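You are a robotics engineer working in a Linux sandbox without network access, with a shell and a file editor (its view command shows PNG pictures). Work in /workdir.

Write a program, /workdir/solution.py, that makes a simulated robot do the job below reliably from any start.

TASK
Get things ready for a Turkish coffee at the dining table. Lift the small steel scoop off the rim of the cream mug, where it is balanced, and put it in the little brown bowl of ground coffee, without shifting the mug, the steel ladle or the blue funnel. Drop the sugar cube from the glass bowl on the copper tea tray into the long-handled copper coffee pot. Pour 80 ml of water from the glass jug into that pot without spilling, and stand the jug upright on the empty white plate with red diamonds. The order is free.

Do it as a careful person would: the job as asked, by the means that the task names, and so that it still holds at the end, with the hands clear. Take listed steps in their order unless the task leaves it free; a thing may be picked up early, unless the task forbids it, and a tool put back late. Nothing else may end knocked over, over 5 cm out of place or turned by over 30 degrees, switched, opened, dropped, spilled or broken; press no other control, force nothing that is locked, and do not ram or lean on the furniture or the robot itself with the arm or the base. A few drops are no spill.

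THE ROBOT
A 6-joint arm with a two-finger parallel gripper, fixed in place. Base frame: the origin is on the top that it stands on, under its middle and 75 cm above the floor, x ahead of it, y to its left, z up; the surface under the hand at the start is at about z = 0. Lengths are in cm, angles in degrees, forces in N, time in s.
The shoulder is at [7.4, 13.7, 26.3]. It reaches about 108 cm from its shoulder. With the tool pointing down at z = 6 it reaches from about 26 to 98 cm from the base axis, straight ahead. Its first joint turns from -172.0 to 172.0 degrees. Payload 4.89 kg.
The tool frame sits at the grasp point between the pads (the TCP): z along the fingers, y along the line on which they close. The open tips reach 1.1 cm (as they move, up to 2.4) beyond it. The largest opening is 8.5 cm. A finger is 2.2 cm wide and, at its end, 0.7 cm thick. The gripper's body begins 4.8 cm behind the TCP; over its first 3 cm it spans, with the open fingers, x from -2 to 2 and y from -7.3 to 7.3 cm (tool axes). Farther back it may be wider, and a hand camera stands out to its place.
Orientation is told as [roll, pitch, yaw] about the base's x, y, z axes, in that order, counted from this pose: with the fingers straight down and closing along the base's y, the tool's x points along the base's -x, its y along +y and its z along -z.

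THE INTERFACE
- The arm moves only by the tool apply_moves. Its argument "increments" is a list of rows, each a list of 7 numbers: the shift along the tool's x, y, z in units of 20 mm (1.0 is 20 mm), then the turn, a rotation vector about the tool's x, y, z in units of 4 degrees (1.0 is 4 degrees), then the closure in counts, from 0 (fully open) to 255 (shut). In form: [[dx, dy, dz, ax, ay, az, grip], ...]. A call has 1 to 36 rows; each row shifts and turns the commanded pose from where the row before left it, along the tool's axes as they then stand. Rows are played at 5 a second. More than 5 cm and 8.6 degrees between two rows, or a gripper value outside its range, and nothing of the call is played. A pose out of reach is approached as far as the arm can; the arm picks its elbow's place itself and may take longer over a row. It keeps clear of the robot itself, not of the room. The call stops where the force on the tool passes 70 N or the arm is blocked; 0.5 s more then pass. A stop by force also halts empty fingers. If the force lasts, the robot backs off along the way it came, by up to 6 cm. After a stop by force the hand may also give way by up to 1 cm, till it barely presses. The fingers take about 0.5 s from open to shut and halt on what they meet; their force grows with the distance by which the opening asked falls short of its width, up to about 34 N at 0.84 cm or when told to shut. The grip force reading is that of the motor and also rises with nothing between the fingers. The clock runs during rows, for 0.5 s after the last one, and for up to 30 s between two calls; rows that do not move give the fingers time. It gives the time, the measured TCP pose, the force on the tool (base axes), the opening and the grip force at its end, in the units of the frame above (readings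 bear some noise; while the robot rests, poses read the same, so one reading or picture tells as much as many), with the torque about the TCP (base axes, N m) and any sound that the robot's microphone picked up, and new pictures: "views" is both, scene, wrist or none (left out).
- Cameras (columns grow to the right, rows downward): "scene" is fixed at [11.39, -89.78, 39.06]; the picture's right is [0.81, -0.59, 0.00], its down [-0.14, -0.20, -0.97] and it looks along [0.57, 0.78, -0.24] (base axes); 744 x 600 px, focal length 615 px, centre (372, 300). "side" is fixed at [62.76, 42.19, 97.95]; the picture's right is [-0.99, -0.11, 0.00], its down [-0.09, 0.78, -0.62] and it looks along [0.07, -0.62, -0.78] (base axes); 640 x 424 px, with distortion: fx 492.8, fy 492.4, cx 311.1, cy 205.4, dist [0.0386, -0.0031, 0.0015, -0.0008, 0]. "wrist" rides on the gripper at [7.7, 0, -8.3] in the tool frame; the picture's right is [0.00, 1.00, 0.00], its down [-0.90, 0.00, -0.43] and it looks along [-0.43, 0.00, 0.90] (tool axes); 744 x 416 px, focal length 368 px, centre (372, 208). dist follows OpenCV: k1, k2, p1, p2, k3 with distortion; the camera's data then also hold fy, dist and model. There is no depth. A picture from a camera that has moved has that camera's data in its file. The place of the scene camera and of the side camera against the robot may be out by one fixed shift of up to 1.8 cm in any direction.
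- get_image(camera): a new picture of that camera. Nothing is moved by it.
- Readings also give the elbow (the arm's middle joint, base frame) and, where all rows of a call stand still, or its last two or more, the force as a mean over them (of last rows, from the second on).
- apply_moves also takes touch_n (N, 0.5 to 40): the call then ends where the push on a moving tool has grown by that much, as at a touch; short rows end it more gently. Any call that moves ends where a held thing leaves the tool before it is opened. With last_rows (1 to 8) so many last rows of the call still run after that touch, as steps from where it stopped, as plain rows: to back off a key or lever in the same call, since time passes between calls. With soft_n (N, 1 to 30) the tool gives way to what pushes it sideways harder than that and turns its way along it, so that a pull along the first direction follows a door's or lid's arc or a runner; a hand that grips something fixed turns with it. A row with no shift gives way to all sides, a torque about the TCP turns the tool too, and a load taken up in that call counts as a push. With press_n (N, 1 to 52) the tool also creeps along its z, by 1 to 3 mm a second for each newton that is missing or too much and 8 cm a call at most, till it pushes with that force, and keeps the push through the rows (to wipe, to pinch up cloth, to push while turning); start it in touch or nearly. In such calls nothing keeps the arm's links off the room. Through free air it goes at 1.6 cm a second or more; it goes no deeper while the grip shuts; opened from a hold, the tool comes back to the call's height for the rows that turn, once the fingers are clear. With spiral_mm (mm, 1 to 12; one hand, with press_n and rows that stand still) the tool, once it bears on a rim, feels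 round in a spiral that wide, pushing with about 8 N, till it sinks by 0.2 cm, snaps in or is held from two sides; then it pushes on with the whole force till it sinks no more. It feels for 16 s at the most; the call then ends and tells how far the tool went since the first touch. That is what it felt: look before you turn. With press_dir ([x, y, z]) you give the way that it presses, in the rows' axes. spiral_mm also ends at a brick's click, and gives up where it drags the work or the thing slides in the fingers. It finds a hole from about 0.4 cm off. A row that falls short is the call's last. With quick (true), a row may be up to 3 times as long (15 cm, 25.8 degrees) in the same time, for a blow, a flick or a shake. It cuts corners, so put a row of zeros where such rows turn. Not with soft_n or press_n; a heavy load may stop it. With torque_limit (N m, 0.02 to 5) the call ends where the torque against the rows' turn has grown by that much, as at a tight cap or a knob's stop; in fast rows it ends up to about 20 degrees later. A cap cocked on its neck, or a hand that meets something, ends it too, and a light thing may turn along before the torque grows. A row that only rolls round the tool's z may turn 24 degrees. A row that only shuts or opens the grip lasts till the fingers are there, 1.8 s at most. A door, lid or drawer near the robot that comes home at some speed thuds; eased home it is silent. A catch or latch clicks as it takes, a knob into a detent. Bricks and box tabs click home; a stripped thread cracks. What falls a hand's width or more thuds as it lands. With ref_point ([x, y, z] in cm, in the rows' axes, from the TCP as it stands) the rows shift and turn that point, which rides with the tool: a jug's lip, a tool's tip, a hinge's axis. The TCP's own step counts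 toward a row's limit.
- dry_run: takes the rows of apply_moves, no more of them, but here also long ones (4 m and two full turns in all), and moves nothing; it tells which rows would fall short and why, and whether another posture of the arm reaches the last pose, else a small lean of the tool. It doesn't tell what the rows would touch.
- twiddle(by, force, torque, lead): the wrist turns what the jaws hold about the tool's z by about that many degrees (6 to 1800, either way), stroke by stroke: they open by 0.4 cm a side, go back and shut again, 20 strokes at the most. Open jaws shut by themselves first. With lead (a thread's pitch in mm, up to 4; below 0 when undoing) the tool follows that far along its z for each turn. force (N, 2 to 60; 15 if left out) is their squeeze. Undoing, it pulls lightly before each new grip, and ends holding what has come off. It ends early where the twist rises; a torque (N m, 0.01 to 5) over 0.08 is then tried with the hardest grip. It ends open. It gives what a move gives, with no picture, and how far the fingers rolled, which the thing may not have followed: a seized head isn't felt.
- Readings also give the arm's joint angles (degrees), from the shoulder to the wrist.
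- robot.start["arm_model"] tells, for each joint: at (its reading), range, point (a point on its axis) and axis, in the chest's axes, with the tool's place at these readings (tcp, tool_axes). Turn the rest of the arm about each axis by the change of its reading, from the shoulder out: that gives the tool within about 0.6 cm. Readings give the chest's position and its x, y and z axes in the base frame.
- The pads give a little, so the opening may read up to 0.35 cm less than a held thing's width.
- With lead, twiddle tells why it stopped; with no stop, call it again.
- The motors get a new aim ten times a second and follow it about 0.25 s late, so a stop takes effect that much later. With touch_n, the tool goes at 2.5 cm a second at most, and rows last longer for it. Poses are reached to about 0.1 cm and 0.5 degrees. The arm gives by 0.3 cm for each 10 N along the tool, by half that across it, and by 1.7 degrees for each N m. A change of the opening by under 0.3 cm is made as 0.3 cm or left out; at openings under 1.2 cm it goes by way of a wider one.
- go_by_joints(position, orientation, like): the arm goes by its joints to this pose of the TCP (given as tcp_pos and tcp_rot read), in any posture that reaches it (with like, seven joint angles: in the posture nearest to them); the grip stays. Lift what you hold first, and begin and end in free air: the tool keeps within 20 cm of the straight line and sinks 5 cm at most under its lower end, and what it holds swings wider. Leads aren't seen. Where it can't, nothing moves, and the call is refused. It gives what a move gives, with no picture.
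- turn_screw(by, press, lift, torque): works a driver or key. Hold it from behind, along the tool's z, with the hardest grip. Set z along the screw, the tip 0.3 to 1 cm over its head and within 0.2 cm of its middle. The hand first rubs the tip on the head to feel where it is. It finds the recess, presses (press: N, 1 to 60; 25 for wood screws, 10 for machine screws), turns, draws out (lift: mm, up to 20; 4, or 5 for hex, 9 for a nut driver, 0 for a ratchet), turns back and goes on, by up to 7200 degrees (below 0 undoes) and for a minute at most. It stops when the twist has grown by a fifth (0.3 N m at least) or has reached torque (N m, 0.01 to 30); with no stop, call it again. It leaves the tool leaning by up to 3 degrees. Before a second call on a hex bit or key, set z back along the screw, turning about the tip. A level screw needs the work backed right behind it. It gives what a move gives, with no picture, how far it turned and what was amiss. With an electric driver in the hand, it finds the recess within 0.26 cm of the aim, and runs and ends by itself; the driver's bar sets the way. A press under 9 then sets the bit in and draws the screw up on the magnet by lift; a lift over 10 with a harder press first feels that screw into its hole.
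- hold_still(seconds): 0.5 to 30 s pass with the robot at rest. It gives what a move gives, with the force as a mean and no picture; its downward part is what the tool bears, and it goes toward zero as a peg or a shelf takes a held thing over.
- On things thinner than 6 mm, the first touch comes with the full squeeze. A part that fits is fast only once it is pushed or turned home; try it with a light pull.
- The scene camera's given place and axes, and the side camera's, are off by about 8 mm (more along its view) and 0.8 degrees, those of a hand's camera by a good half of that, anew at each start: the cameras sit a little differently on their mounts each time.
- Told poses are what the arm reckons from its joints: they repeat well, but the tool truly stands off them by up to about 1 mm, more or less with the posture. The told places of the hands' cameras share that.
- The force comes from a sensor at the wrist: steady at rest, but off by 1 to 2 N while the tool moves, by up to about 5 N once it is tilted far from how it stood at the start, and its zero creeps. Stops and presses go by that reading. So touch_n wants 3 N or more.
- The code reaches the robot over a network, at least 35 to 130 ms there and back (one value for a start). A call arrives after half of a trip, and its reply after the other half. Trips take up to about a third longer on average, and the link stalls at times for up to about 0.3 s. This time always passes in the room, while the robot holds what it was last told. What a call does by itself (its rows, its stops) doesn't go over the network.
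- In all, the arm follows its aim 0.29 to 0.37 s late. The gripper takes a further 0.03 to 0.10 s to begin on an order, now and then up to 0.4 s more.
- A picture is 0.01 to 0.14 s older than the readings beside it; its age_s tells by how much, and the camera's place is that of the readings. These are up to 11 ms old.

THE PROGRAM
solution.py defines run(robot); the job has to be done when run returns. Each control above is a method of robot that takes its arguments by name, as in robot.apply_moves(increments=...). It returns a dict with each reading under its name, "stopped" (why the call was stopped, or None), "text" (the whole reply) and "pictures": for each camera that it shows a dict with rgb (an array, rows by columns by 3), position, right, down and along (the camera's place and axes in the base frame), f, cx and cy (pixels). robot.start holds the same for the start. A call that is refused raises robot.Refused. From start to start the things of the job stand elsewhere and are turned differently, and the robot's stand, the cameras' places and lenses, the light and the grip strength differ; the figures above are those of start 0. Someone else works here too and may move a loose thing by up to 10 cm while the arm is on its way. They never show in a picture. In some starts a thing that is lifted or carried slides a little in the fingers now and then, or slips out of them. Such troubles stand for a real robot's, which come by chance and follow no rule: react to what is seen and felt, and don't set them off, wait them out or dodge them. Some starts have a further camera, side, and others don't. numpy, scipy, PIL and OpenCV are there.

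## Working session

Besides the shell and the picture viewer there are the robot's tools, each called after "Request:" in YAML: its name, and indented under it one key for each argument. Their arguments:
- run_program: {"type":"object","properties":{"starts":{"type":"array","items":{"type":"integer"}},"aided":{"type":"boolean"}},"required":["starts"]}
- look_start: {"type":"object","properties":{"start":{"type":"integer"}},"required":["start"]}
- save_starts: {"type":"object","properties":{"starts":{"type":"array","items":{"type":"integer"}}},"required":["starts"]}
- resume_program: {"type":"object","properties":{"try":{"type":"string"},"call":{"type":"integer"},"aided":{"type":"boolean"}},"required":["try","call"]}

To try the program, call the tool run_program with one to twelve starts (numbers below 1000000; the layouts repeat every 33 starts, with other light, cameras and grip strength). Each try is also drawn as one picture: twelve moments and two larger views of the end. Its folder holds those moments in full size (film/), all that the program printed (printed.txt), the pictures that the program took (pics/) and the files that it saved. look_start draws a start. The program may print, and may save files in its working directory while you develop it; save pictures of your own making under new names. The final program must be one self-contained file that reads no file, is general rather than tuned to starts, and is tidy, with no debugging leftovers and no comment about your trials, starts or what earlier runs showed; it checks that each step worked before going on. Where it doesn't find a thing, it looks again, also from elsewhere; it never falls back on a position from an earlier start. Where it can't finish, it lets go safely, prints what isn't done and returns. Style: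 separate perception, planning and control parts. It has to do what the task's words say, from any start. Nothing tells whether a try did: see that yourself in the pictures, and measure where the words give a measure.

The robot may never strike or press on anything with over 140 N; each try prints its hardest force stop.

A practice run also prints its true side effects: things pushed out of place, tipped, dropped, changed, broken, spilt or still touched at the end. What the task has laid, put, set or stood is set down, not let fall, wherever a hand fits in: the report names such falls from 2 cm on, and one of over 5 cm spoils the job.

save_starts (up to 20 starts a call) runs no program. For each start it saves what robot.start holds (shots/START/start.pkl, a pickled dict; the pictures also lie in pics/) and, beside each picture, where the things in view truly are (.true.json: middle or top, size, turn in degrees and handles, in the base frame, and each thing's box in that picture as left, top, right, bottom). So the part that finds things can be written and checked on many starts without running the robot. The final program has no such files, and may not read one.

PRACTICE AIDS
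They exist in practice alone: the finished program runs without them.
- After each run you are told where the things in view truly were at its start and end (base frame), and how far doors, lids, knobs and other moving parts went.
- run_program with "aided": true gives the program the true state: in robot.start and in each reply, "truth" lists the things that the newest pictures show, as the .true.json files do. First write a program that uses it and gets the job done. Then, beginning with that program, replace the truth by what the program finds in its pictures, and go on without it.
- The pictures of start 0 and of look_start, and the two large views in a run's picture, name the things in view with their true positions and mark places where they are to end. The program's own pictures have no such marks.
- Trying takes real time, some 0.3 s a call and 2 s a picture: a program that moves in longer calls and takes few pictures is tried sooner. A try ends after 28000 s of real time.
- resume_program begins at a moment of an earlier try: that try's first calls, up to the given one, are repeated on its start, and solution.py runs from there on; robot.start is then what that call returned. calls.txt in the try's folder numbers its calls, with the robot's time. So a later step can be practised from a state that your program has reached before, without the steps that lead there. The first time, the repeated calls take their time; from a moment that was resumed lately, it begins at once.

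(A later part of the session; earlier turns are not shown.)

```bash
cd /workdir; cat src/70_job.py
```

```text
# ======================================================================================================================
# The job
# ======================================================================================================================

TRAVEL_HEIGHT = 26.0
SURVEYS = [(66, (27, 9, -9, -27, -45)), (54, (-70, -50, -32, -14, 4, 22, 40, 60))]      # radius, azimuths
# The height of what the camera aims at, and the camera's height over it.
CLOSE_LOOKS = {"jug": (15, 24), "pot": (7, 24), "scoop": (10, 22), "cube": (2, 24), "bowl": (2, 26), "plate": (2, 32),
               "tray": (2, 40)}
PEEK_SLANTS = {"pot": 31, "plate": 42}
ALL_SIDES = range(0, 360, 15)
MOVED_AT_MOST = 13.0
HELD_WIDTHS = {"jug": (0.39, 1.0), "cube": (1.35, 2.4), "scoop": (0.25, 1.4)}
RIM_WIDTH = 0.15            # a jug that has slid far hangs by its thin rim


class Scout:
    """Takes the hand's camera round the table and keeps the planner's places up to date."""

    def __init__(self, arm, planner):
        self.arm, self.planner, self.places = arm, planner, planner.places
        self.mount = upright(np.zeros(3))
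        self.overview, self.closeups = [], []

    def travel(self, goal):
        """Takes the arm to a posture or a tool pose."""
        posture = self.arm.kin.joints(goal) if isinstance(goal, Pose) else goal
        if posture is None:
            raise Trouble("a pose is out of reach")
        height, pace = (CARRY_HEIGHT, STEADY) if len(self.planner.load) else (TRAVEL_HEIGHT, BRISK)
        self.arm.move(self.planner.route(self.arm.posture, posture, height), pace)

    def view(self):
        return View(self.arm.picture(), self.mount)

    def look(self, name, near, aside=0.0, twist=0.0):
        """A view from above a thing's place, or from so far to its side."""
        low, high = CLOSE_LOOKS[name]
        target = at_height(near, low)
        eye = target + high * UP + aside * heading(bearing(near - self.arm.kin.base) + 90)
        like = self.arm.posture
        like[5] -= twist * np.sign(like[5])
        self.travel(self.planner.view(like, eye, target))
        return self.view()

    def survey(self, radius, azimuths):
        self.overview = []
        for azimuth in azimuths:
            posture = self.planner.survey(self.arm.posture, azimuth, radius)
            if posture is not None:
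                self.travel(posture)
                self.overview.append(self.view())

    def calibrate(self):
        """Surveys the table and finds the camera's true mount from that and from a few lower, rolled views."""
        self.survey(*SURVEYS[0])
        near = (self.candidates("bowl") + [np.array([65.0, 0, 0])])[0]
        views = [self.look("tray", near, aside, twist) for aside, twist in ((-8, 0), (8, 100), (0, 100))]
        self.mount = calibrate_mount(self.overview + views)

    def candidates(self, name):
        """Places where the newest survey makes a thing likely, the likeliest first."""
        found = sightings({"scoop": "mug", "cube": "tray"}.get(name, name), self.overview,
                          at_height(self.arm.kin.base, 0) + [55, 0, 0], 70, 0.25)
        return [foot for evidence, foot in found if evidence > max(0.15, 0.3 * found[0][0])]

    def leads(self, name):
        if name in self.places:
            yield self.places[name].p
        else:
            yield from self.candidates(name)
        for survey in SURVEYS:
            self.survey(*survey)
            yield from self.candidates(name)

    def inspect(self, name, near):
        """A thing's pose from close views about a lead, or None."""
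        on_plate = name == "jug" and apart(near, self.places["plate"].p) < 4
        floor = PLATE_FLOOR if on_plate else 0
        near = at_height(near, floor)
        for _ in range(2):
            top = self.look(name, near)
            pose = locate(name, [top], near, MOVED_AT_MOST)
            if pose is None:
                return None
            off, near = apart(pose.p, near), at_height(pose.p, floor)
            if off < 4:
                break
        if name in ("plate", "tray", "bowl"):
            return pose
        self.closeups = [top] + [self.look(name, near, aside) for aside in ((10, -10) if name == "jug" else (10,))]
        return locate(name, self.closeups, near, 3)

    def find(self, name):
        """Looks for a thing where it was, and then all over the table."""
        for near in self.leads(name):
            pose = self.inspect(name, near)
            if pose is not None:
                self.places[name] = pose
                if name == "scoop":
                    self.places["mug"] = pose.then(SCOOP_ON_MUG.inverse())
                return pose
        raise Trouble(f"the {name} is nowhere to be seen")

    def peek(self, name, pinch, like, sides=ALL_SIDES):
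        """With the jug in the hand, finds the pot or the plate anew. Gives the view that shows it."""
        radius, height = ROUND_THINGS[name][:2]
        last = self.places[name].p
        leads = [last] + [last + 8 * heading(angle) for angle in (0, 120, 240)]
        for _ in range(6):
            if not leads:
                break
            lead = leads.pop(0)
            self.travel(self.planner.peek(like, pinch, lead + height * UP, radius, PEEK_SLANTS[name], sides))
            view = self.view()
            free = past_jug(view, self.arm.pose.then(pinch.inverse()))
            pose = confirm(name, free, self.places[name]) or locate(name, [free], last, MOVED_AT_MOST)
            if pose is not None:
                self.places[name] = pose
                if apart(pose.p, lead) < 2:
                    return view
                leads.insert(0, pose.p)
        raise Trouble(f"the {name} can't be seen past the jug")


@dataclass
class Hold:
    """A thing in the fingers: where it came from, the tool in its frame as gripped, and its handle's angle there."""
    name: str
    origin: Pose
    gripped: Pose
    handle: float = 0.0
    slide: float = 0.0
    lean: float = 0.0

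    @property
    def pinch(self):
        """The tool in the thing's frame now."""
        return slid(self.slide, self.lean).inverse().then(self.gripped)

    @property
    def balls(self):
        shape = {"jug": jug_balls(self.handle), "cube": CUBE_BALLS, "scoop": SCOOP_BALLS}[self.name]
        return moved(shape, self.pinch.inverse())


class Job:
    ATTEMPTS = 5

    def __init__(self, robot):
        kinematics = Kinematics(robot.start)
        self.places = {}
        self.arm = Arm(robot, kinematics)
        self.planner = Planner(kinematics, self.places)
        self.scout = Scout(self.arm, self.planner)
        self.hold = None
        self.spout = None
        self.empty_pot = None       # a view of the pot before the first water, and its place then
        self.last_pulse = None      # the tilts of a pour that has yet to be measured
        self.water = 0.0

    def run(self):
        steps = [("look round the table", self.look_round), ("pour the water into the pot", self.pour_water),
                 ("stand the jug on the plate", self.stand_jug), ("drop the sugar cube into the pot", self.drop_cube),
                 ("put the scoop into the bowl", self.put_scoop)]
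        undone = [f"{name} ({trouble})" for name, step in steps if (trouble := self.attempt(step))]
        print("Not done: " + "; ".join(undone) if undone else f"All done, with {self.water:.0f} ml in the pot.")

    def attempt(self, step):
        """Tries a step a few times. Gives the last trouble if it never works."""
        for _ in range(self.ATTEMPTS):
            try:
                return step()
            except Trouble as trouble:
                print(f"Trouble: {trouble}")
                last = trouble
                self.let_go()
        return last

    # What the steps share

    def holding(self):
        return self.arm.width > (RIM_WIDTH if self.hold.name == "jug" else HELD_WIDTHS[self.hold.name][0])

    def view(self):
        """A view past what is in the hand."""
        view = self.scout.view()
        return self.follow_jug(view) if self.hold and self.hold.name == "jug" else view

    def sight(self, name, tool):
        """Goes to a tool pose near a thing. Tells whether the thing is still there, and refines its place."""
        self.scout.travel(tool)
        pose = confirm(name, self.view(), self.places[name])
        self.places[name] = pose or self.places[name]
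        return pose is not None

    def reach(self, name, pinch, away):
        """Brings the open hand that far away from its pinch on a thing. Gives the tool's pose for the pinch."""
        if not self.sight(name, self.places[name].then(pinch).shifted(away)):
            raise Trouble(f"the {name} is no longer where it was")
        return self.places[name].then(pinch)

    def shut_on(self, hold, opening):
        self.arm.grip(opening)
        least, most = HELD_WIDTHS[hold.name]
        if not least < self.arm.width < most:
            raise Trouble(f"the fingers missed the {hold.name}")
        self.hold, self.planner.load, self.arm.widths = hold, hold.balls, (least, most)
        del self.places[hold.name]

    def carry(self, name, plan, height):
        """Brings the held thing this high over the pose that the plan gives in another thing's frame."""
        for _ in range(3):
            rest = plan()
            if self.sight(name, self.places[name].then(rest).then(self.hold.pinch).shifted(height * UP)):
                return self.places[name].then(rest)
            if self.hold.name == "jug":
                self.scout.peek(name, self.hold.pinch, self.arm.posture)
            else:
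                self.scout.find(name)
        raise Trouble(f"the {name} is no longer where it was")

    def set_down(self, pose):
        """Lowers the held thing to about this pose. Tells whether it came to rest."""
        doubt, force = (1.2 + 0.25 * self.hold.slide, 4.5) if self.hold.name == "jug" else (0.9, 1.8)
        return self.arm.lower(pose.then(self.hold.pinch), doubt, force)

    def release(self, opening, rise):
        """Opens the fingers a little and draws them up and away."""
        self.hold, self.planner.load, self.arm.widths = None, NO_BALLS, ANY_WIDTH
        self.arm.grip(max(opening, self.arm.opening))
        self.arm.straight(self.arm.pose.shifted(rise * UP), GENTLE)
        self.arm.grip(OPEN)

    def put_back(self):
        """Sets the held thing down where it came from or, if the arm can't get there, on what is under it."""
        hold = self.hold
        if hold.name == "jug" and self.arm.width < HELD_WIDTHS["jug"][0]:
            hold.slide, hold.lean = max(hold.slide, 4.3), 9.0
            self.planner.load = hold.balls
        self.arm.widths = (self.arm.width / 2, OPEN)
        with suppress(Trouble):
            self.view()
        with suppress(Trouble):
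            self.arm.straight(self.arm.pose.shifted(hold.slide * UP))
            self.scout.travel(hold.origin.then(hold.pinch).shifted(JUG_LIFT * UP))
            self.view()
        if apart(self.arm.pose.p, hold.origin.then(hold.pinch).p) > 2 or not self.set_down(hold.origin):
            self.arm.feel(Pose(at_height(self.arm.pose.p, 2), self.arm.pose.R), 6)

    def let_go(self):
        """Puts back what is still in the fingers and takes the hand up."""
        hold = self.hold
        if hold:
            if self.holding() and self.arm.pose.p[2] > hold.origin.then(hold.gripped).p[2] + 0.5:
                with suppress(Trouble):
                    self.put_back()
            self.places[hold.name] = hold.origin.then(upright(np.zeros(3), hold.handle))
        with suppress(Trouble):
            self.release(3.2, max(0.0, 21 - self.arm.pose.p[2]))

    def look_round(self):
        self.scout.calibrate()
        for name in ("mill", "bowl", "tray"):
            found = self.scout.candidates(name)
            if found:
                self.places[name] = upright(found[0])
        for name in ("scoop", "pot", "plate"):
            self.scout.find(name)

    # The jug

    def take_jug(self, to_pour):
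        for name in ("pot", "plate") if to_pour else ("plate",):
            if name not in self.places:
                self.scout.find(name)
        place = self.scout.find("jug")
        if to_pour and self.spout is None:
            level = jug_level(self.scout.closeups[1:], place)
            if level is None:
                raise Trouble("the water in the jug can't be seen")
            self.spout = Spout(level)
        pinch, handle = self.planner.jug_grasp(to_pour)
        from_handle = upright(np.zeros(3), -handle)
        self.arm.opening = 3.5
        tool = self.reach("jug", from_handle.then(pinch), JUG_LIFT * UP)
        self.arm.straight(tool.shifted(JUG_LIFT * UP))
        if self.arm.feel(tool, 6):
            raise Trouble("the fingers met something on their way into the jug")
        self.shut_on(Hold("jug", self.places["jug"].then(from_handle), pinch, handle), SHUT)
        self.arm.straight(tool.shifted(JUG_LIFT * UP), GENTLE)

    def follow_jug(self, view):
        """Keeps track of the jug's slides in the fingers. Gives the view without the jug."""
        hold, tool = self.hold, self.arm.pose
        seen = jug_slide(view, tool.then(hold.gripped.inverse()), hold.slide - 0.6)
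        if seen is None:
            raise Trouble("the jug isn't in the fingers as it should be")
        if seen[0] > hold.slide + 0.35:
            hold.slide, hold.lean = seen
            self.planner.load = hold.balls
        return past_jug(view, tool.then(hold.pinch.inverse()))

    def pour_water(self):
        self.take_jug(to_pour=True)
        for _ in range(5):
            course = self.planner.pour_course(self.hold.pinch, self.hold.handle)[1]
            if course is None:
                raise Trouble("there is no room to tilt the jug over the pot")
            self.gauge_pot(self.arm.kin.joints(self.pouring(course, 0)))
            wanted = WATER_WANTED - self.water
            if wanted < 3.5:
                return
            self.check_slide()
            self.tip(course, self.spout.pulse(wanted if wanted < 45 else 0.62 * wanted))
        raise Trouble("too little water has reached the pot")

    def check_slide(self):
        if self.hold.slide > 1.15:
            raise Trouble("the jug has slid too far in the fingers to pour from it")

    def gauge_pot(self, like):
        """Finds the pot past the jug, always from the same side, and measures the water in it."""
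        if self.empty_pot is None:
            view = self.scout.peek("pot", self.hold.pinch, like)
            self.empty_pot = view, self.places["pot"]
        else:
            earlier, place = self.empty_pot
            view = self.scout.peek("pot", self.hold.pinch, like, [bearing(place.p - earlier.pose.p)])
            water = max(self.water, pot_water(view, self.places["pot"], earlier, place) or 0)
            if self.last_pulse is not None:
                self.spout.learn(self.last_pulse, water - self.water)
            self.water, self.last_pulse = water, None
        self.follow_jug(view)

    def pouring(self, course, tilt):
        return pouring(self.places["pot"].p, course, tilt).then(self.hold.pinch)

    def tip(self, course, tilts):
        """Tilts the jug over the pot up to the first of these tilts, goes through them row by row, and rights it."""
        if tilts.max() > POUR_TILTS[-1]:
            raise Trouble("the jug would have to be tilted too far")
        self.scout.travel(self.pouring(course, 0))
        try:
            self.arm.move(lambda t: self.pouring(course, tilts[0] * t), STEADY)
            self.view()
            before_pulse(self, tilts)
            self.check_slide()
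            self.last_pulse = tilts
            self.arm.move_rows([self.pouring(course, tilt) for tilt in tilts[1:]])
        finally:
            tilt = np.degrees(np.arccos(np.clip(self.arm.pose.then(self.hold.pinch.inverse()).R[2, 2], -1, 1)))
            self.arm.move(lambda t: self.pouring(course, tilt * (1 - t)), STEADY)

    def stand_jug(self):
        if self.hold is None:
            self.take_jug(to_pour=False)
        hold = self.hold
        jug = self.carry("plate", lambda: self.planner.cheapest([self.planner.standing(hold.pinch, hold.handle)],
                                                                "the plate"), JUG_LIFT)
        if not self.set_down(jug):
            raise Trouble("the jug doesn't come to rest on the plate")
        self.places["jug"] = jug.then(upright(np.zeros(3), hold.handle))
        self.release(3.5, JUG_LIFT)
        if locate("jug", [self.scout.look("jug", jug.p)], jug.p, 2.5) is None:
            raise Trouble("the jug doesn't stand in the middle of the plate")

    # The sugar cube

    def drop_cube(self):
        pot = self.scout.find("pot")
        before = self.scout.closeups[0]
        self.scout.find("tray")
        self.places.setdefault("cube", self.places["tray"])
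        self.scout.find("cube")
        pinch = self.planner.cube_grasp(self.arm.posture)
        self.arm.opening = 2.9
        tool = self.reach("cube", pinch, 7 * UP)
        self.arm.straight(tool.shifted(2 * UP))
        if not self.arm.feel(tool.shifted(-1 * UP), 4) or self.arm.pose.p[2] > tool.p[2] + 0.7:
            raise Trouble("the fingers didn't reach the floor of the sugar bowl")
        self.arm.straight(self.arm.pose.shifted(0.2 * UP), GENTLE)
        cube = self.places["cube"]
        self.shut_on(Hold("cube", cube, cube.inverse().then(self.arm.pose)), 1.2)
        self.arm.straight(self.arm.pose.shifted(11 * UP))
        pinch = self.hold.pinch
        tool = self.carry("pot", lambda: self.planner.cube_drop(self.arm.posture, pinch), 8).then(pinch)
        self.arm.straight(tool.shifted(3 * UP))
        if self.arm.feel(tool, 4):
            raise Trouble("the fingers met the pot")
        self.release(2.3, 8)
        change = pot_floor_change(self.scout.look("pot", self.places["pot"].p), self.places["pot"], before, pot)
        note('floor change', round(change, 2))
        if change < 0.3:
            raise Trouble("the sugar cube isn't seen in the pot")

    # The scoop

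    def put_scoop(self):
        self.scout.find("bowl")
        self.scout.find("scoop")
        pinch = self.planner.scoop_grasp()
        back = -self.places["scoop"].then(pinch).R[:, 2]
        self.arm.opening = 3.0
        tool = self.reach("scoop", pinch, 8 * back)
        self.arm.straight(tool.shifted(3 * back))
        if self.arm.feel(tool, 4):
            raise Trouble("the fingers met something beside the scoop")
        self.shut_on(Hold("scoop", self.places["scoop"], pinch), SHUT)
        self.arm.straight(tool.shifted(3 * UP), GENTLE)
        self.arm.straight(self.arm.pose.shifted(4 * back))
        scoop = self.carry("bowl", lambda: self.planner.scoop_rest(self.arm.posture, pinch), 2.5)
        if not self.set_down(scoop):
            raise Trouble("the scoop doesn't come to rest in the bowl")
        note('rests', (self.arm.pose.p - scoop.then(pinch).p).round(2))
        self.release(2.5, 9)
        if not scoop_in_bowl(self.scout.look("bowl", self.places["bowl"].p), scoop, self.places["bowl"]):
            raise Trouble("the scoop doesn't lie in the bowl")


def run(robot):
    Job(robot).run()
```

```bash
cd /workdir; cat src/32_outline.py src/34_locate.py src/36_gauge.py src/40_kin.py
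```

```text
def strokes(corners, spacing=0.4):
    """An outline: short strokes (start, end) along the line through these corners."""
    corners = np.asarray(corners, float)
    parts = []
    for a, b in zip(corners, corners[1:]):
        count = max(1, round(np.linalg.norm(b - a) / spacing))
        starts = a + (np.arange(count)[:, None] + 0.5) / count * (b - a)
        parts.append(np.stack([starts, starts + 0.02 * unit(b - a)], 1))
    return np.vstack(parts)


def circle(radius, z, x=0.0, count=48):
    angles = np.arange(count)[:, None] * 360.0 / count + [0, 0.5]
    return radius * heading(angles) + [x, 0, z]


def bar(start, end, width):
    """The two sides of a handle from one (x, z) to another."""
    return np.vstack([strokes([(start[0], y, start[1]), (end[0], y, end[1])]) for y in (-width / 2, width / 2)])


def outline_scores(views, outline, places, axes, blur=0.0, least=0.6):
    """How well the outline lies on the pictures' edges, up to 1, for many poses; the least share should be in sight."""
    points = np.einsum("mij,nkj->mnki", axes, outline, optimize=True) + places[:, None, None]
    scores = []
    for view in views:
        at = view.pixels(points)
        stroke = (at[:, :, 1] - at[:, :, 0]) @ [1, 1j]
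        edges = view.sample(blurred(view.edges, blur) if blur else view.edges, points[:, :, 0]) @ [1, 1j]
        seen = view.sees(points[:, :, 0])
        along = -(edges * np.exp(-2j * np.angle(stroke))).real * seen
        scores.append(along.sum(1) / np.maximum(seen.sum(1), least * len(outline)))
    return np.mean(scores, axis=0)


def fit_outline(views, outline, guess, doubt):
    """Score and pose of the best fit near a guess. The doubt is that of its x, y, z, roll, pitch and yaw."""
    random = np.random.default_rng(0)
    best, scatter = np.zeros((1, 6)), np.diag(np.square(doubt, dtype=float))
    for blur in (3, 3, 2, 2, 1.2, 1.2, 0.7, 0.7, 0, 0, 0):
        trials = np.vstack([best[:1], random.multivariate_normal(best.mean(0), scatter, 500)])
        axes = guess.R @ Rotation.from_euler("xyz", trials[:, 3:], degrees=True).as_matrix()
        scores = outline_scores(views, outline, guess.world(trials[:, :3]), axes, blur)
        best = trials[np.argsort(-scores)[:30]]
        scatter = 1.2 * np.cov(best.T) + 0.15 * scatter
    k = np.argmax(scores)
    return float(scores[k]), Pose(guess.world(trials[k, :3]), axes[k])


def square(side, z=0.0, spacing=0.2):
    return strokes(side / np.sqrt(2) * heading(45.0 + 90 * np.arange(5)) + z * UP, spacing)


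JUG_HANDLE_OUTLINE = np.vstack([bar((5.4, 14.6), (10, 14.1), 0.3), bar((5.4, 14.6), (10, 14.1), 0.9),
                                bar((10, 13.5), (9.6, 7), 0.8)])
OUTLINES = {
    "jug": np.vstack([circle(4.85, JUG_HEIGHT), circle(4.6, JUG_HEIGHT)]),
    "pot": circle(3.52, POT_HEIGHT),
    "plate": np.vstack([circle(8.55, PLATE_HEIGHT), circle(8.03, 2.3), circle(7.77, 2.2)]),
    "bowl": circle(BOWL_RIM, BOWL_HEIGHT),
    "tray": circle(TRAY_RIM, TRAY_HEIGHT),
    "cube": square(CUBE_SIDE),
    "scoop": np.vstack([circle(SCOOP_CUP_RIM, 0, SCOOP_CUP, 32), bar((-2.2, 0), (SCOOP_END, 0), SCOOP_HANDLE),
                        strokes([(SCOOP_END, -0.45, 0), (SCOOP_END, 0.45, 0)], 0.15)]),
}


def yawed(yaws):
    return Rotation.from_euler("z", np.reshape(yaws, (-1, 1)), degrees=True).as_matrix()


def sightings(name, views, near, reach, step=0.15):
    """The likeliest (evidence, foot) pairs for a round thing within reach of a point."""
    points = lifted(grid(near, reach + 15, step), near[2])
    scores = round_thing_map(name, views, points, step) * (np.linalg.norm(points - near, axis=2) < reach)
    return peaks(scores, points, 4, 3.0)


def jug_handle(views, foot):
    yaws = np.arange(0, 360, 1.0)
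    scores = outline_scores(views, JUG_HANDLE_OUTLINE, np.tile(foot, (360, 1)), yawed(yaws), 1.5)
    return scores.max(), yaws[scores.argmax()]


def pot_handle(views, foot):
    yaws, along = np.arange(0, 360, 1.0), np.arange(4.5, 14.5, 0.25)[:, None]
    points = foot + along * heading(yaws)[:, None] + (7.8 + 0.15 * along) * UP
    scores = np.mean([view.sample(brass(view), points) for view in views], axis=(0, 2))
    scores = gaussian_filter1d(scores, 2, mode="wrap")
    return scores.max(), yaws[scores.argmax()]


def locate_round(name, views, near, reach):
    """The pose of a round thing within reach of a point, or None."""
    evidence, foot = sightings(name, views, near, reach)[0]
    if evidence < 0.3:
        return None
    foot = fit_outline(views, OUTLINES[name], upright(foot), [0.15, 0.15, 0, 0, 0, 0])[1].p
    evidence, yaw = {"jug": jug_handle, "pot": pot_handle}.get(name, lambda *_: (1.0, 0.0))(views, foot)
    return upright(foot, yaw) if evidence > 0.09 else None


def scoop_on_mug(views, foot):
    """Score and pose of the scoop that best fits the rim of a mug at about this place."""
    feet, yaws = lifted(grid(foot, 0.6, 0.3), 0).reshape(-1, 3), np.arange(0, 360, 3.0)
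    places = (feet[:, None] + yawed(yaws) @ SCOOP_ON_MUG.p).reshape(-1, 3)
    axes = np.tile(yawed(yaws) @ SCOOP_ON_MUG.R, (len(feet), 1, 1))
    k = np.argmax(outline_scores(views, OUTLINES["scoop"], places, axes, 2.0))
    tilt = 1.0 if len(views) > 1 else 0.0
    return fit_outline(views, OUTLINES["scoop"], Pose(places[k], axes[k]), [0.2, 0.2, 0.2 * tilt, 0, tilt, 1.5])


def locate_scoop(views, near, reach):
    """The pose of the scoop on a mug within reach of a point, or None."""
    score, pose = max((scoop_on_mug(views, foot) for _, foot in sightings("mug", views, at_height(near, 0), reach)),
                      key=lambda fit: fit[0])
    return pose if score > 0.3 else None


def locate_cube(views, near, reach, step=0.1):
    """The pose of the sugar cube within reach of a point, or None."""
    points = lifted(grid(near, reach + 2, step), SUGAR_BOWL_FLOOR + CUBE_HEIGHT)
    blobs = np.mean([ring_mean(view, white(view), points, 0, 0.7, step)
                     - ring_mean(view, white(view), points, 1.3, 1.9, step) for view in views], axis=0)
    yaws, fits = np.arange(0, 90, 3.0), []
    for evidence, top in peaks(blobs, points, 6, 1.5):
        yaw = yaws[np.argmax(outline_scores(views, OUTLINES["cube"], np.tile(top, (30, 1)), yawed(yaws), 2.0))]
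        doubt = [0.1, 0.1, 0.15 if len(views) > 1 else 0, 0, 0, 3]
        score, pose = fit_outline(views, OUTLINES["cube"], upright(top, yaw), doubt)
        fits.append((score * evidence, pose))
    score, pose = max(fits, key=lambda fit: fit[0])
    return pose if score > 0.35 else None


def locate(name, views, near, reach):
    if name == "scoop":
        return locate_scoop(views, near, reach)
    return locate_cube(views, near, reach) if name == "cube" else locate_round(name, views, near, reach)


def in_sight(view, outline, pose):
    return outline[view.sees(pose.world(outline[:, :1]))[:, 0]]


def confirm(name, view, pose):
    """The thing's pose, refined in a view from close by; None if it isn't there any more."""
    outline = in_sight(view, OUTLINES[name], pose)
    if len(outline) < 0.15 * len(OUTLINES[name]):
        return None
    turning = 1.5 if name in ("cube", "scoop") else 0
    score, found = fit_outline([view], outline, pose, [0.2, 0.2, 0, 0, 0, turning])
    ends = np.array_split(outline[np.argsort(outline[:, 0, 0])], 3)[::2] if name == "scoop" else []
    scores = [score] + [outline_scores([view], end, found.p[None], found.R[None])[0] for end in ends]
    note('confirm', name, np.round(scores, 2), pose.local(found.p).round(2), round(len(outline) / len(OUTLINES[name]), 2))
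    return found if min(scores) > {"jug": 0.24, "cube": 0.45}.get(name, 0.3) and apart(found.p, pose.p) < 0.8 else None


def scoop_in_bowl(view, scoop, bowl):
    """Whether the scoop lies about as it was laid, with its cup in the bowl."""
    score, found = fit_outline([view], OUTLINES["scoop"], scoop, [0.5, 0.5, 0.2, 0, 3, 5])
    note('scoop in bowl', round(score, 2), (found.world([SCOOP_CUP, 0, 0]) - bowl.p).round(2), turn_between(scoop.R, found.R).round())
    return score > 0.25 and apart(found.world([SCOOP_CUP, 0, 0]), bowl.p) < BOWL_RIM - SCOOP_CUP_RIM


def slid(slide, lean):
    """Where a jug that has slid down and tipped in the fingers lies in the frame that it had before."""
    R = turn([0, 1, 0], -lean)
    return Pose(JUG_PINCH - R @ (JUG_PINCH + slide * UP), R)


def silhouette(view, jug):
    """The strokes that bound the jug's body in a view."""
    rings = np.vstack([circle(radius, z, count=160) for radius, z in JUG_PROFILE])
    return rings[cv2.convexHull(view.pixels(jug.world(rings[:, 0])).astype(np.float32), returnPoints=False).ravel()]


def past_jug(view, jug):
    """The view without the part that the jug in the hand covers."""
    corners = view.pixels(jug.world(silhouette(view, jug)[:, 0])).astype(np.int32)
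    return view.through(cv2.erode(cv2.fillConvexPoly(view.clear.copy(), corners, 0), np.ones((15, 15))))


def jug_slide(view, jug, least):
    """How far the held jug has slid (no less than the least) and tipped from where it was gripped, or None.

    Its rim, next to the camera, tells the slide. The outline of its foot tells when it has tipped much.
    """
    view, pads, fits = view.through(np.ones_like(view.clear)), jug.world(JUG_PINCH), []
    rim = np.vstack([circle(radius, JUG_HEIGHT, count=160) for radius in (4.87, 4.63)])
    for low, high, leans in ((-0.6, 0.6, [0]), (0.6, 1.8, [1.5]), (1.8, 6.5, range(2, 17, 2))):
        if high <= least:
            continue
        guesses = [jug.then(slid(slide, lean)) for slide in np.arange(max(low, least), high, 0.06) for lean in leans]
        places, axes = np.array([guess.p for guess in guesses]), np.array([guess.R for guess in guesses])
        guess = guesses[np.argmax(outline_scores([view], rim, places, axes, 1.0, least=0.12))]
        body, pivot = silhouette(view, guess), guess.local(pads)
        outline = np.vstack([in_sight(view, rim, guess), body[body[:, 0, 2] < 6]])
        score, found = fit_outline([view], outline - pivot, Pose(pads, guess.R), [0.15, 0.15, 0.2, 1.2, 2, 0])
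        slide = pivot[2] + found.local(pads)[2] - JUG_PINCH[2] + 0.1
        lean = -turn_between(jug.R, found.R)[1]
        note('slide', round(score, 2), round(slide, 2), 'lean', round(lean, 1))
        if score > 0.22 and slide > least - 0.3 and abs(lean - np.mean(leans)) < 5 + np.ptp(leans) / 2:
            fits.append((score, slide, lean if slide > 1.5 else 1.3 * slide))
    return max(fits)[1:] if fits else None


def water_line(view, tint, foot, radius, heights, half_angle):
    """Height and clearness of the step from the water's blue to the dry wall, on a vessel's far side."""
    angles = bearing(foot - view.pose.p) + np.linspace(-half_angle, half_angle, 41)
    wall = foot + radius[:, None, None] * heading(angles) + heights[:, None, None] * UP
    step = heights[1] - heights[0]
    rises = np.sort(gaussian_filter1d(view.sample(tint, wall), 0.15 / step, axis=0, order=1) / step, axis=1)
    rise = rises[:, 8:-8].mean(1)
    return heights[0] + step * crest(rise, int(np.argmax(rise))), float(rise.max())


def jug_level(views, jug):
    """The height of the water in the jug from slanting views into its mouth, or None."""
    heights = np.arange(1.5, 12, 0.02)
    radius = np.interp(heights, JUG_PROFILE[:, 1], JUG_PROFILE[:, 0]) - 0.35
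    lines = [water_line(view, view.warmth, jug.p, radius, heights, 50) for view in views]
    levels = [level for level, clearness in lines if clearness > 0.08]
    return float(np.mean(levels)) if levels and np.ptp(levels) < 1.0 else None


def pot_foot(view, pot):
    """The pot's foot as exactly as the thin copper line of its far rim tells it."""
    feet = lifted(grid(pot.p, 0.4, 0.02), pot.p[2])
    arc = heading(bearing(pot.p - view.pose.p) + np.linspace(-80, 80, 41))
    inner, rim, outer = (view.sample(view.redness, feet.reshape(-1, 1, 3) + radius * arc + POT_HEIGHT * UP)
                         for radius in (3.2, 3.45, 3.7))
    ridge = np.clip(rim - (inner + outer) / 2, -0.1, 0.3).mean(1).reshape(feet.shape[:2])
    return feet[0, 0] + np.r_[summit(ridge) * 0.02, 0]


def seen_again(image, earlier, view, shift, z):
    """An image of an earlier view, laid over this view so that a level of the pot, shifted since, coincides."""
    rows, columns = np.indices(image.shape)
    return earlier.sample(image, view.hit(np.dstack([columns, rows]), z) - shift)


def pot_water(view, pot, earlier, pot_earlier):
    """The water in the pot, from what has turned blue since an earlier view from the same side; None if nothing has."""
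    foot = pot_foot(view, pot)
    tint = view.warmth - seen_again(earlier.warmth, earlier, view, foot - pot_foot(earlier, pot_earlier), 2.0)
    heights = np.arange(0.2, 4.0, 0.02)
    level, clearness = water_line(view, tint, foot, np.full(len(heights), POT_INSIDE), heights, 40)
    note('pot level', round(level, 3), round(clearness, 3))
    return np.pi * POT_INSIDE ** 2 * (level - POT_FLOOR) if clearness > 0.06 else None


def pot_floor_change(view, pot, earlier, pot_earlier):
    """How much the most changed cube-sized patch of the pot's floor differs between two views from above."""
    floor = lifted(grid((0, 0), 4, 0.1), 1.0)
    change = view.sample(view.light, floor + pot.p) - earlier.sample(earlier.light, floor + pot_earlier.p)
    return float(np.max(np.abs(blurred(change, 4)) * (np.linalg.norm(floor, axis=2) < 3.4)))


# ======================================================================================================================
# Planning
# ======================================================================================================================

CAMERA_IN_TOOL = Pose(np.array([7.7, 0.0, -8.3]),
                      np.column_stack([[0, 1, 0], unit([-0.902, 0, -0.431]), unit([-0.431, 0, 0.902])]))


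class Kinematics:
    """The six-joint arm in its elbow-up posture."""

    def __init__(self, start):
        model, chest = start["arm_model"], np.array(start["chest position"])
        point, axis = np.array(model["point"]) + chest, np.array(model["axis"])
        self.base = point[0]
        self.offset = (point[5] - point[0]) @ axis[1]
        self.upper = np.linalg.norm(np.cross(point[3] - point[1], axis[1]))
        self.fore = np.linalg.norm(np.cross(point[4] - point[3], axis[1]))
        self.wrist = (point[5] - point[6]) @ axis[5]
        self.hand = (model["tcp"] + chest - point[5]) @ axis[6]
        self.limits = np.array(model["range"])[[0, 1, 3, 4, 5, 6]] + [4.0, -4.0]
        self.limits[2, 0] = 12.0                      # short of the stretched elbow
        self.limits[4] = 15.0, 165.0                  # short of the wrist's singular postures

    def joints(self, pose, strict=True):
        """Joint angles for a tool pose, or None if it is out of reach."""
        x, z = pose.R[:, 0], pose.R[:, 2]
        centre = pose.p - self.hand * z - self.base
        span = np.hypot(centre[0], centre[1])
        if span < self.offset + 5:
            return None
        q1 = np.arctan2(centre[1], centre[0]) - np.arcsin(self.offset / span)
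        out, side = np.array([np.cos(q1), np.sin(q1), 0]), np.array([-np.sin(q1), np.cos(q1), 0])
        link = unit(np.cross(side, z))
        far, high = (centre + self.wrist * link) @ out, centre[2] + self.wrist * link[2]
        bend = (far ** 2 + high ** 2 - self.upper ** 2 - self.fore ** 2) / (2 * self.upper * self.fore)
        if strict and abs(bend) > 1:
            return None
        q3 = np.arccos(np.clip(bend, -1, 1))
        q2 = np.arctan2(far, high) - np.arctan2(self.fore * np.sin(q3), self.upper + self.fore * np.cos(q3))
        q4 = q2 + q3 - np.arctan2(link[2], -link @ out)
        q = np.degrees([q1, q2, q3, q4, np.arccos(side @ z), np.arctan2(np.cross(link, x) @ z, link @ x)])
        q[3] = wrap(q[3] - 100) + 100
        if strict and (np.any(q < self.limits[:, 0]) or np.any(q > self.limits[:, 1])):
            return None
        return q

    def chain(self, q):
        """Elbow, first wrist joint, the side of the arm's plane, the wrist link's direction and the tool pose."""
        out, side = heading(q[0]), heading(q[0] + 90)
        a, b, c = np.radians([q[1], q[1] + q[2], q[1] + q[2] - q[3]])
        elbow = self.base + self.upper * (np.sin(a) * out + np.cos(a) * UP)
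        wrist = elbow + self.fore * (np.sin(b) * out + np.cos(b) * UP) + self.offset * side
        link = np.sin(c) * UP - np.cos(c) * out
        z = turn(link, q[4]) @ side
        x = turn(z, q[5]) @ link
        tool = Pose(wrist - self.wrist * link + self.hand * z, np.column_stack([x, np.cross(z, x), z]))
        return elbow, wrist, side, link, tool

    def pose(self, q):
        return self.chain(q)[-1]

    def arm_balls(self, q):
        """Balls (x, y, z, radius) that cover the forearm and the wrist."""
        elbow, wrist, side, link, tool = self.chain(q)
        end, centre, z = wrist - self.offset * side, wrist - self.wrist * link, tool.R[:, 2]
        points = [np.linspace(elbow, end, 9), np.linspace(end - 1.5 * side, wrist, 4),
                  np.linspace(wrist + 1.5 * link, centre, 4), np.linspace(centre - 1.5 * z, centre + 10 * z, 4)]
        return np.column_stack([np.vstack(points), np.full(21, 4.8)])

    def trunk_balls(self, q):
        """Balls that cover the column, the shoulder and the upper arm."""
        elbow, _, side = self.chain(q)[:3]
        points = np.vstack([np.linspace(at_height(self.base, 6), self.base, 5),
                            np.linspace(self.base, elbow, 9) + self.offset * side])
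        return np.column_stack([points, np.r_[np.full(5, 9.5), np.full(9, 7.5)]])
```

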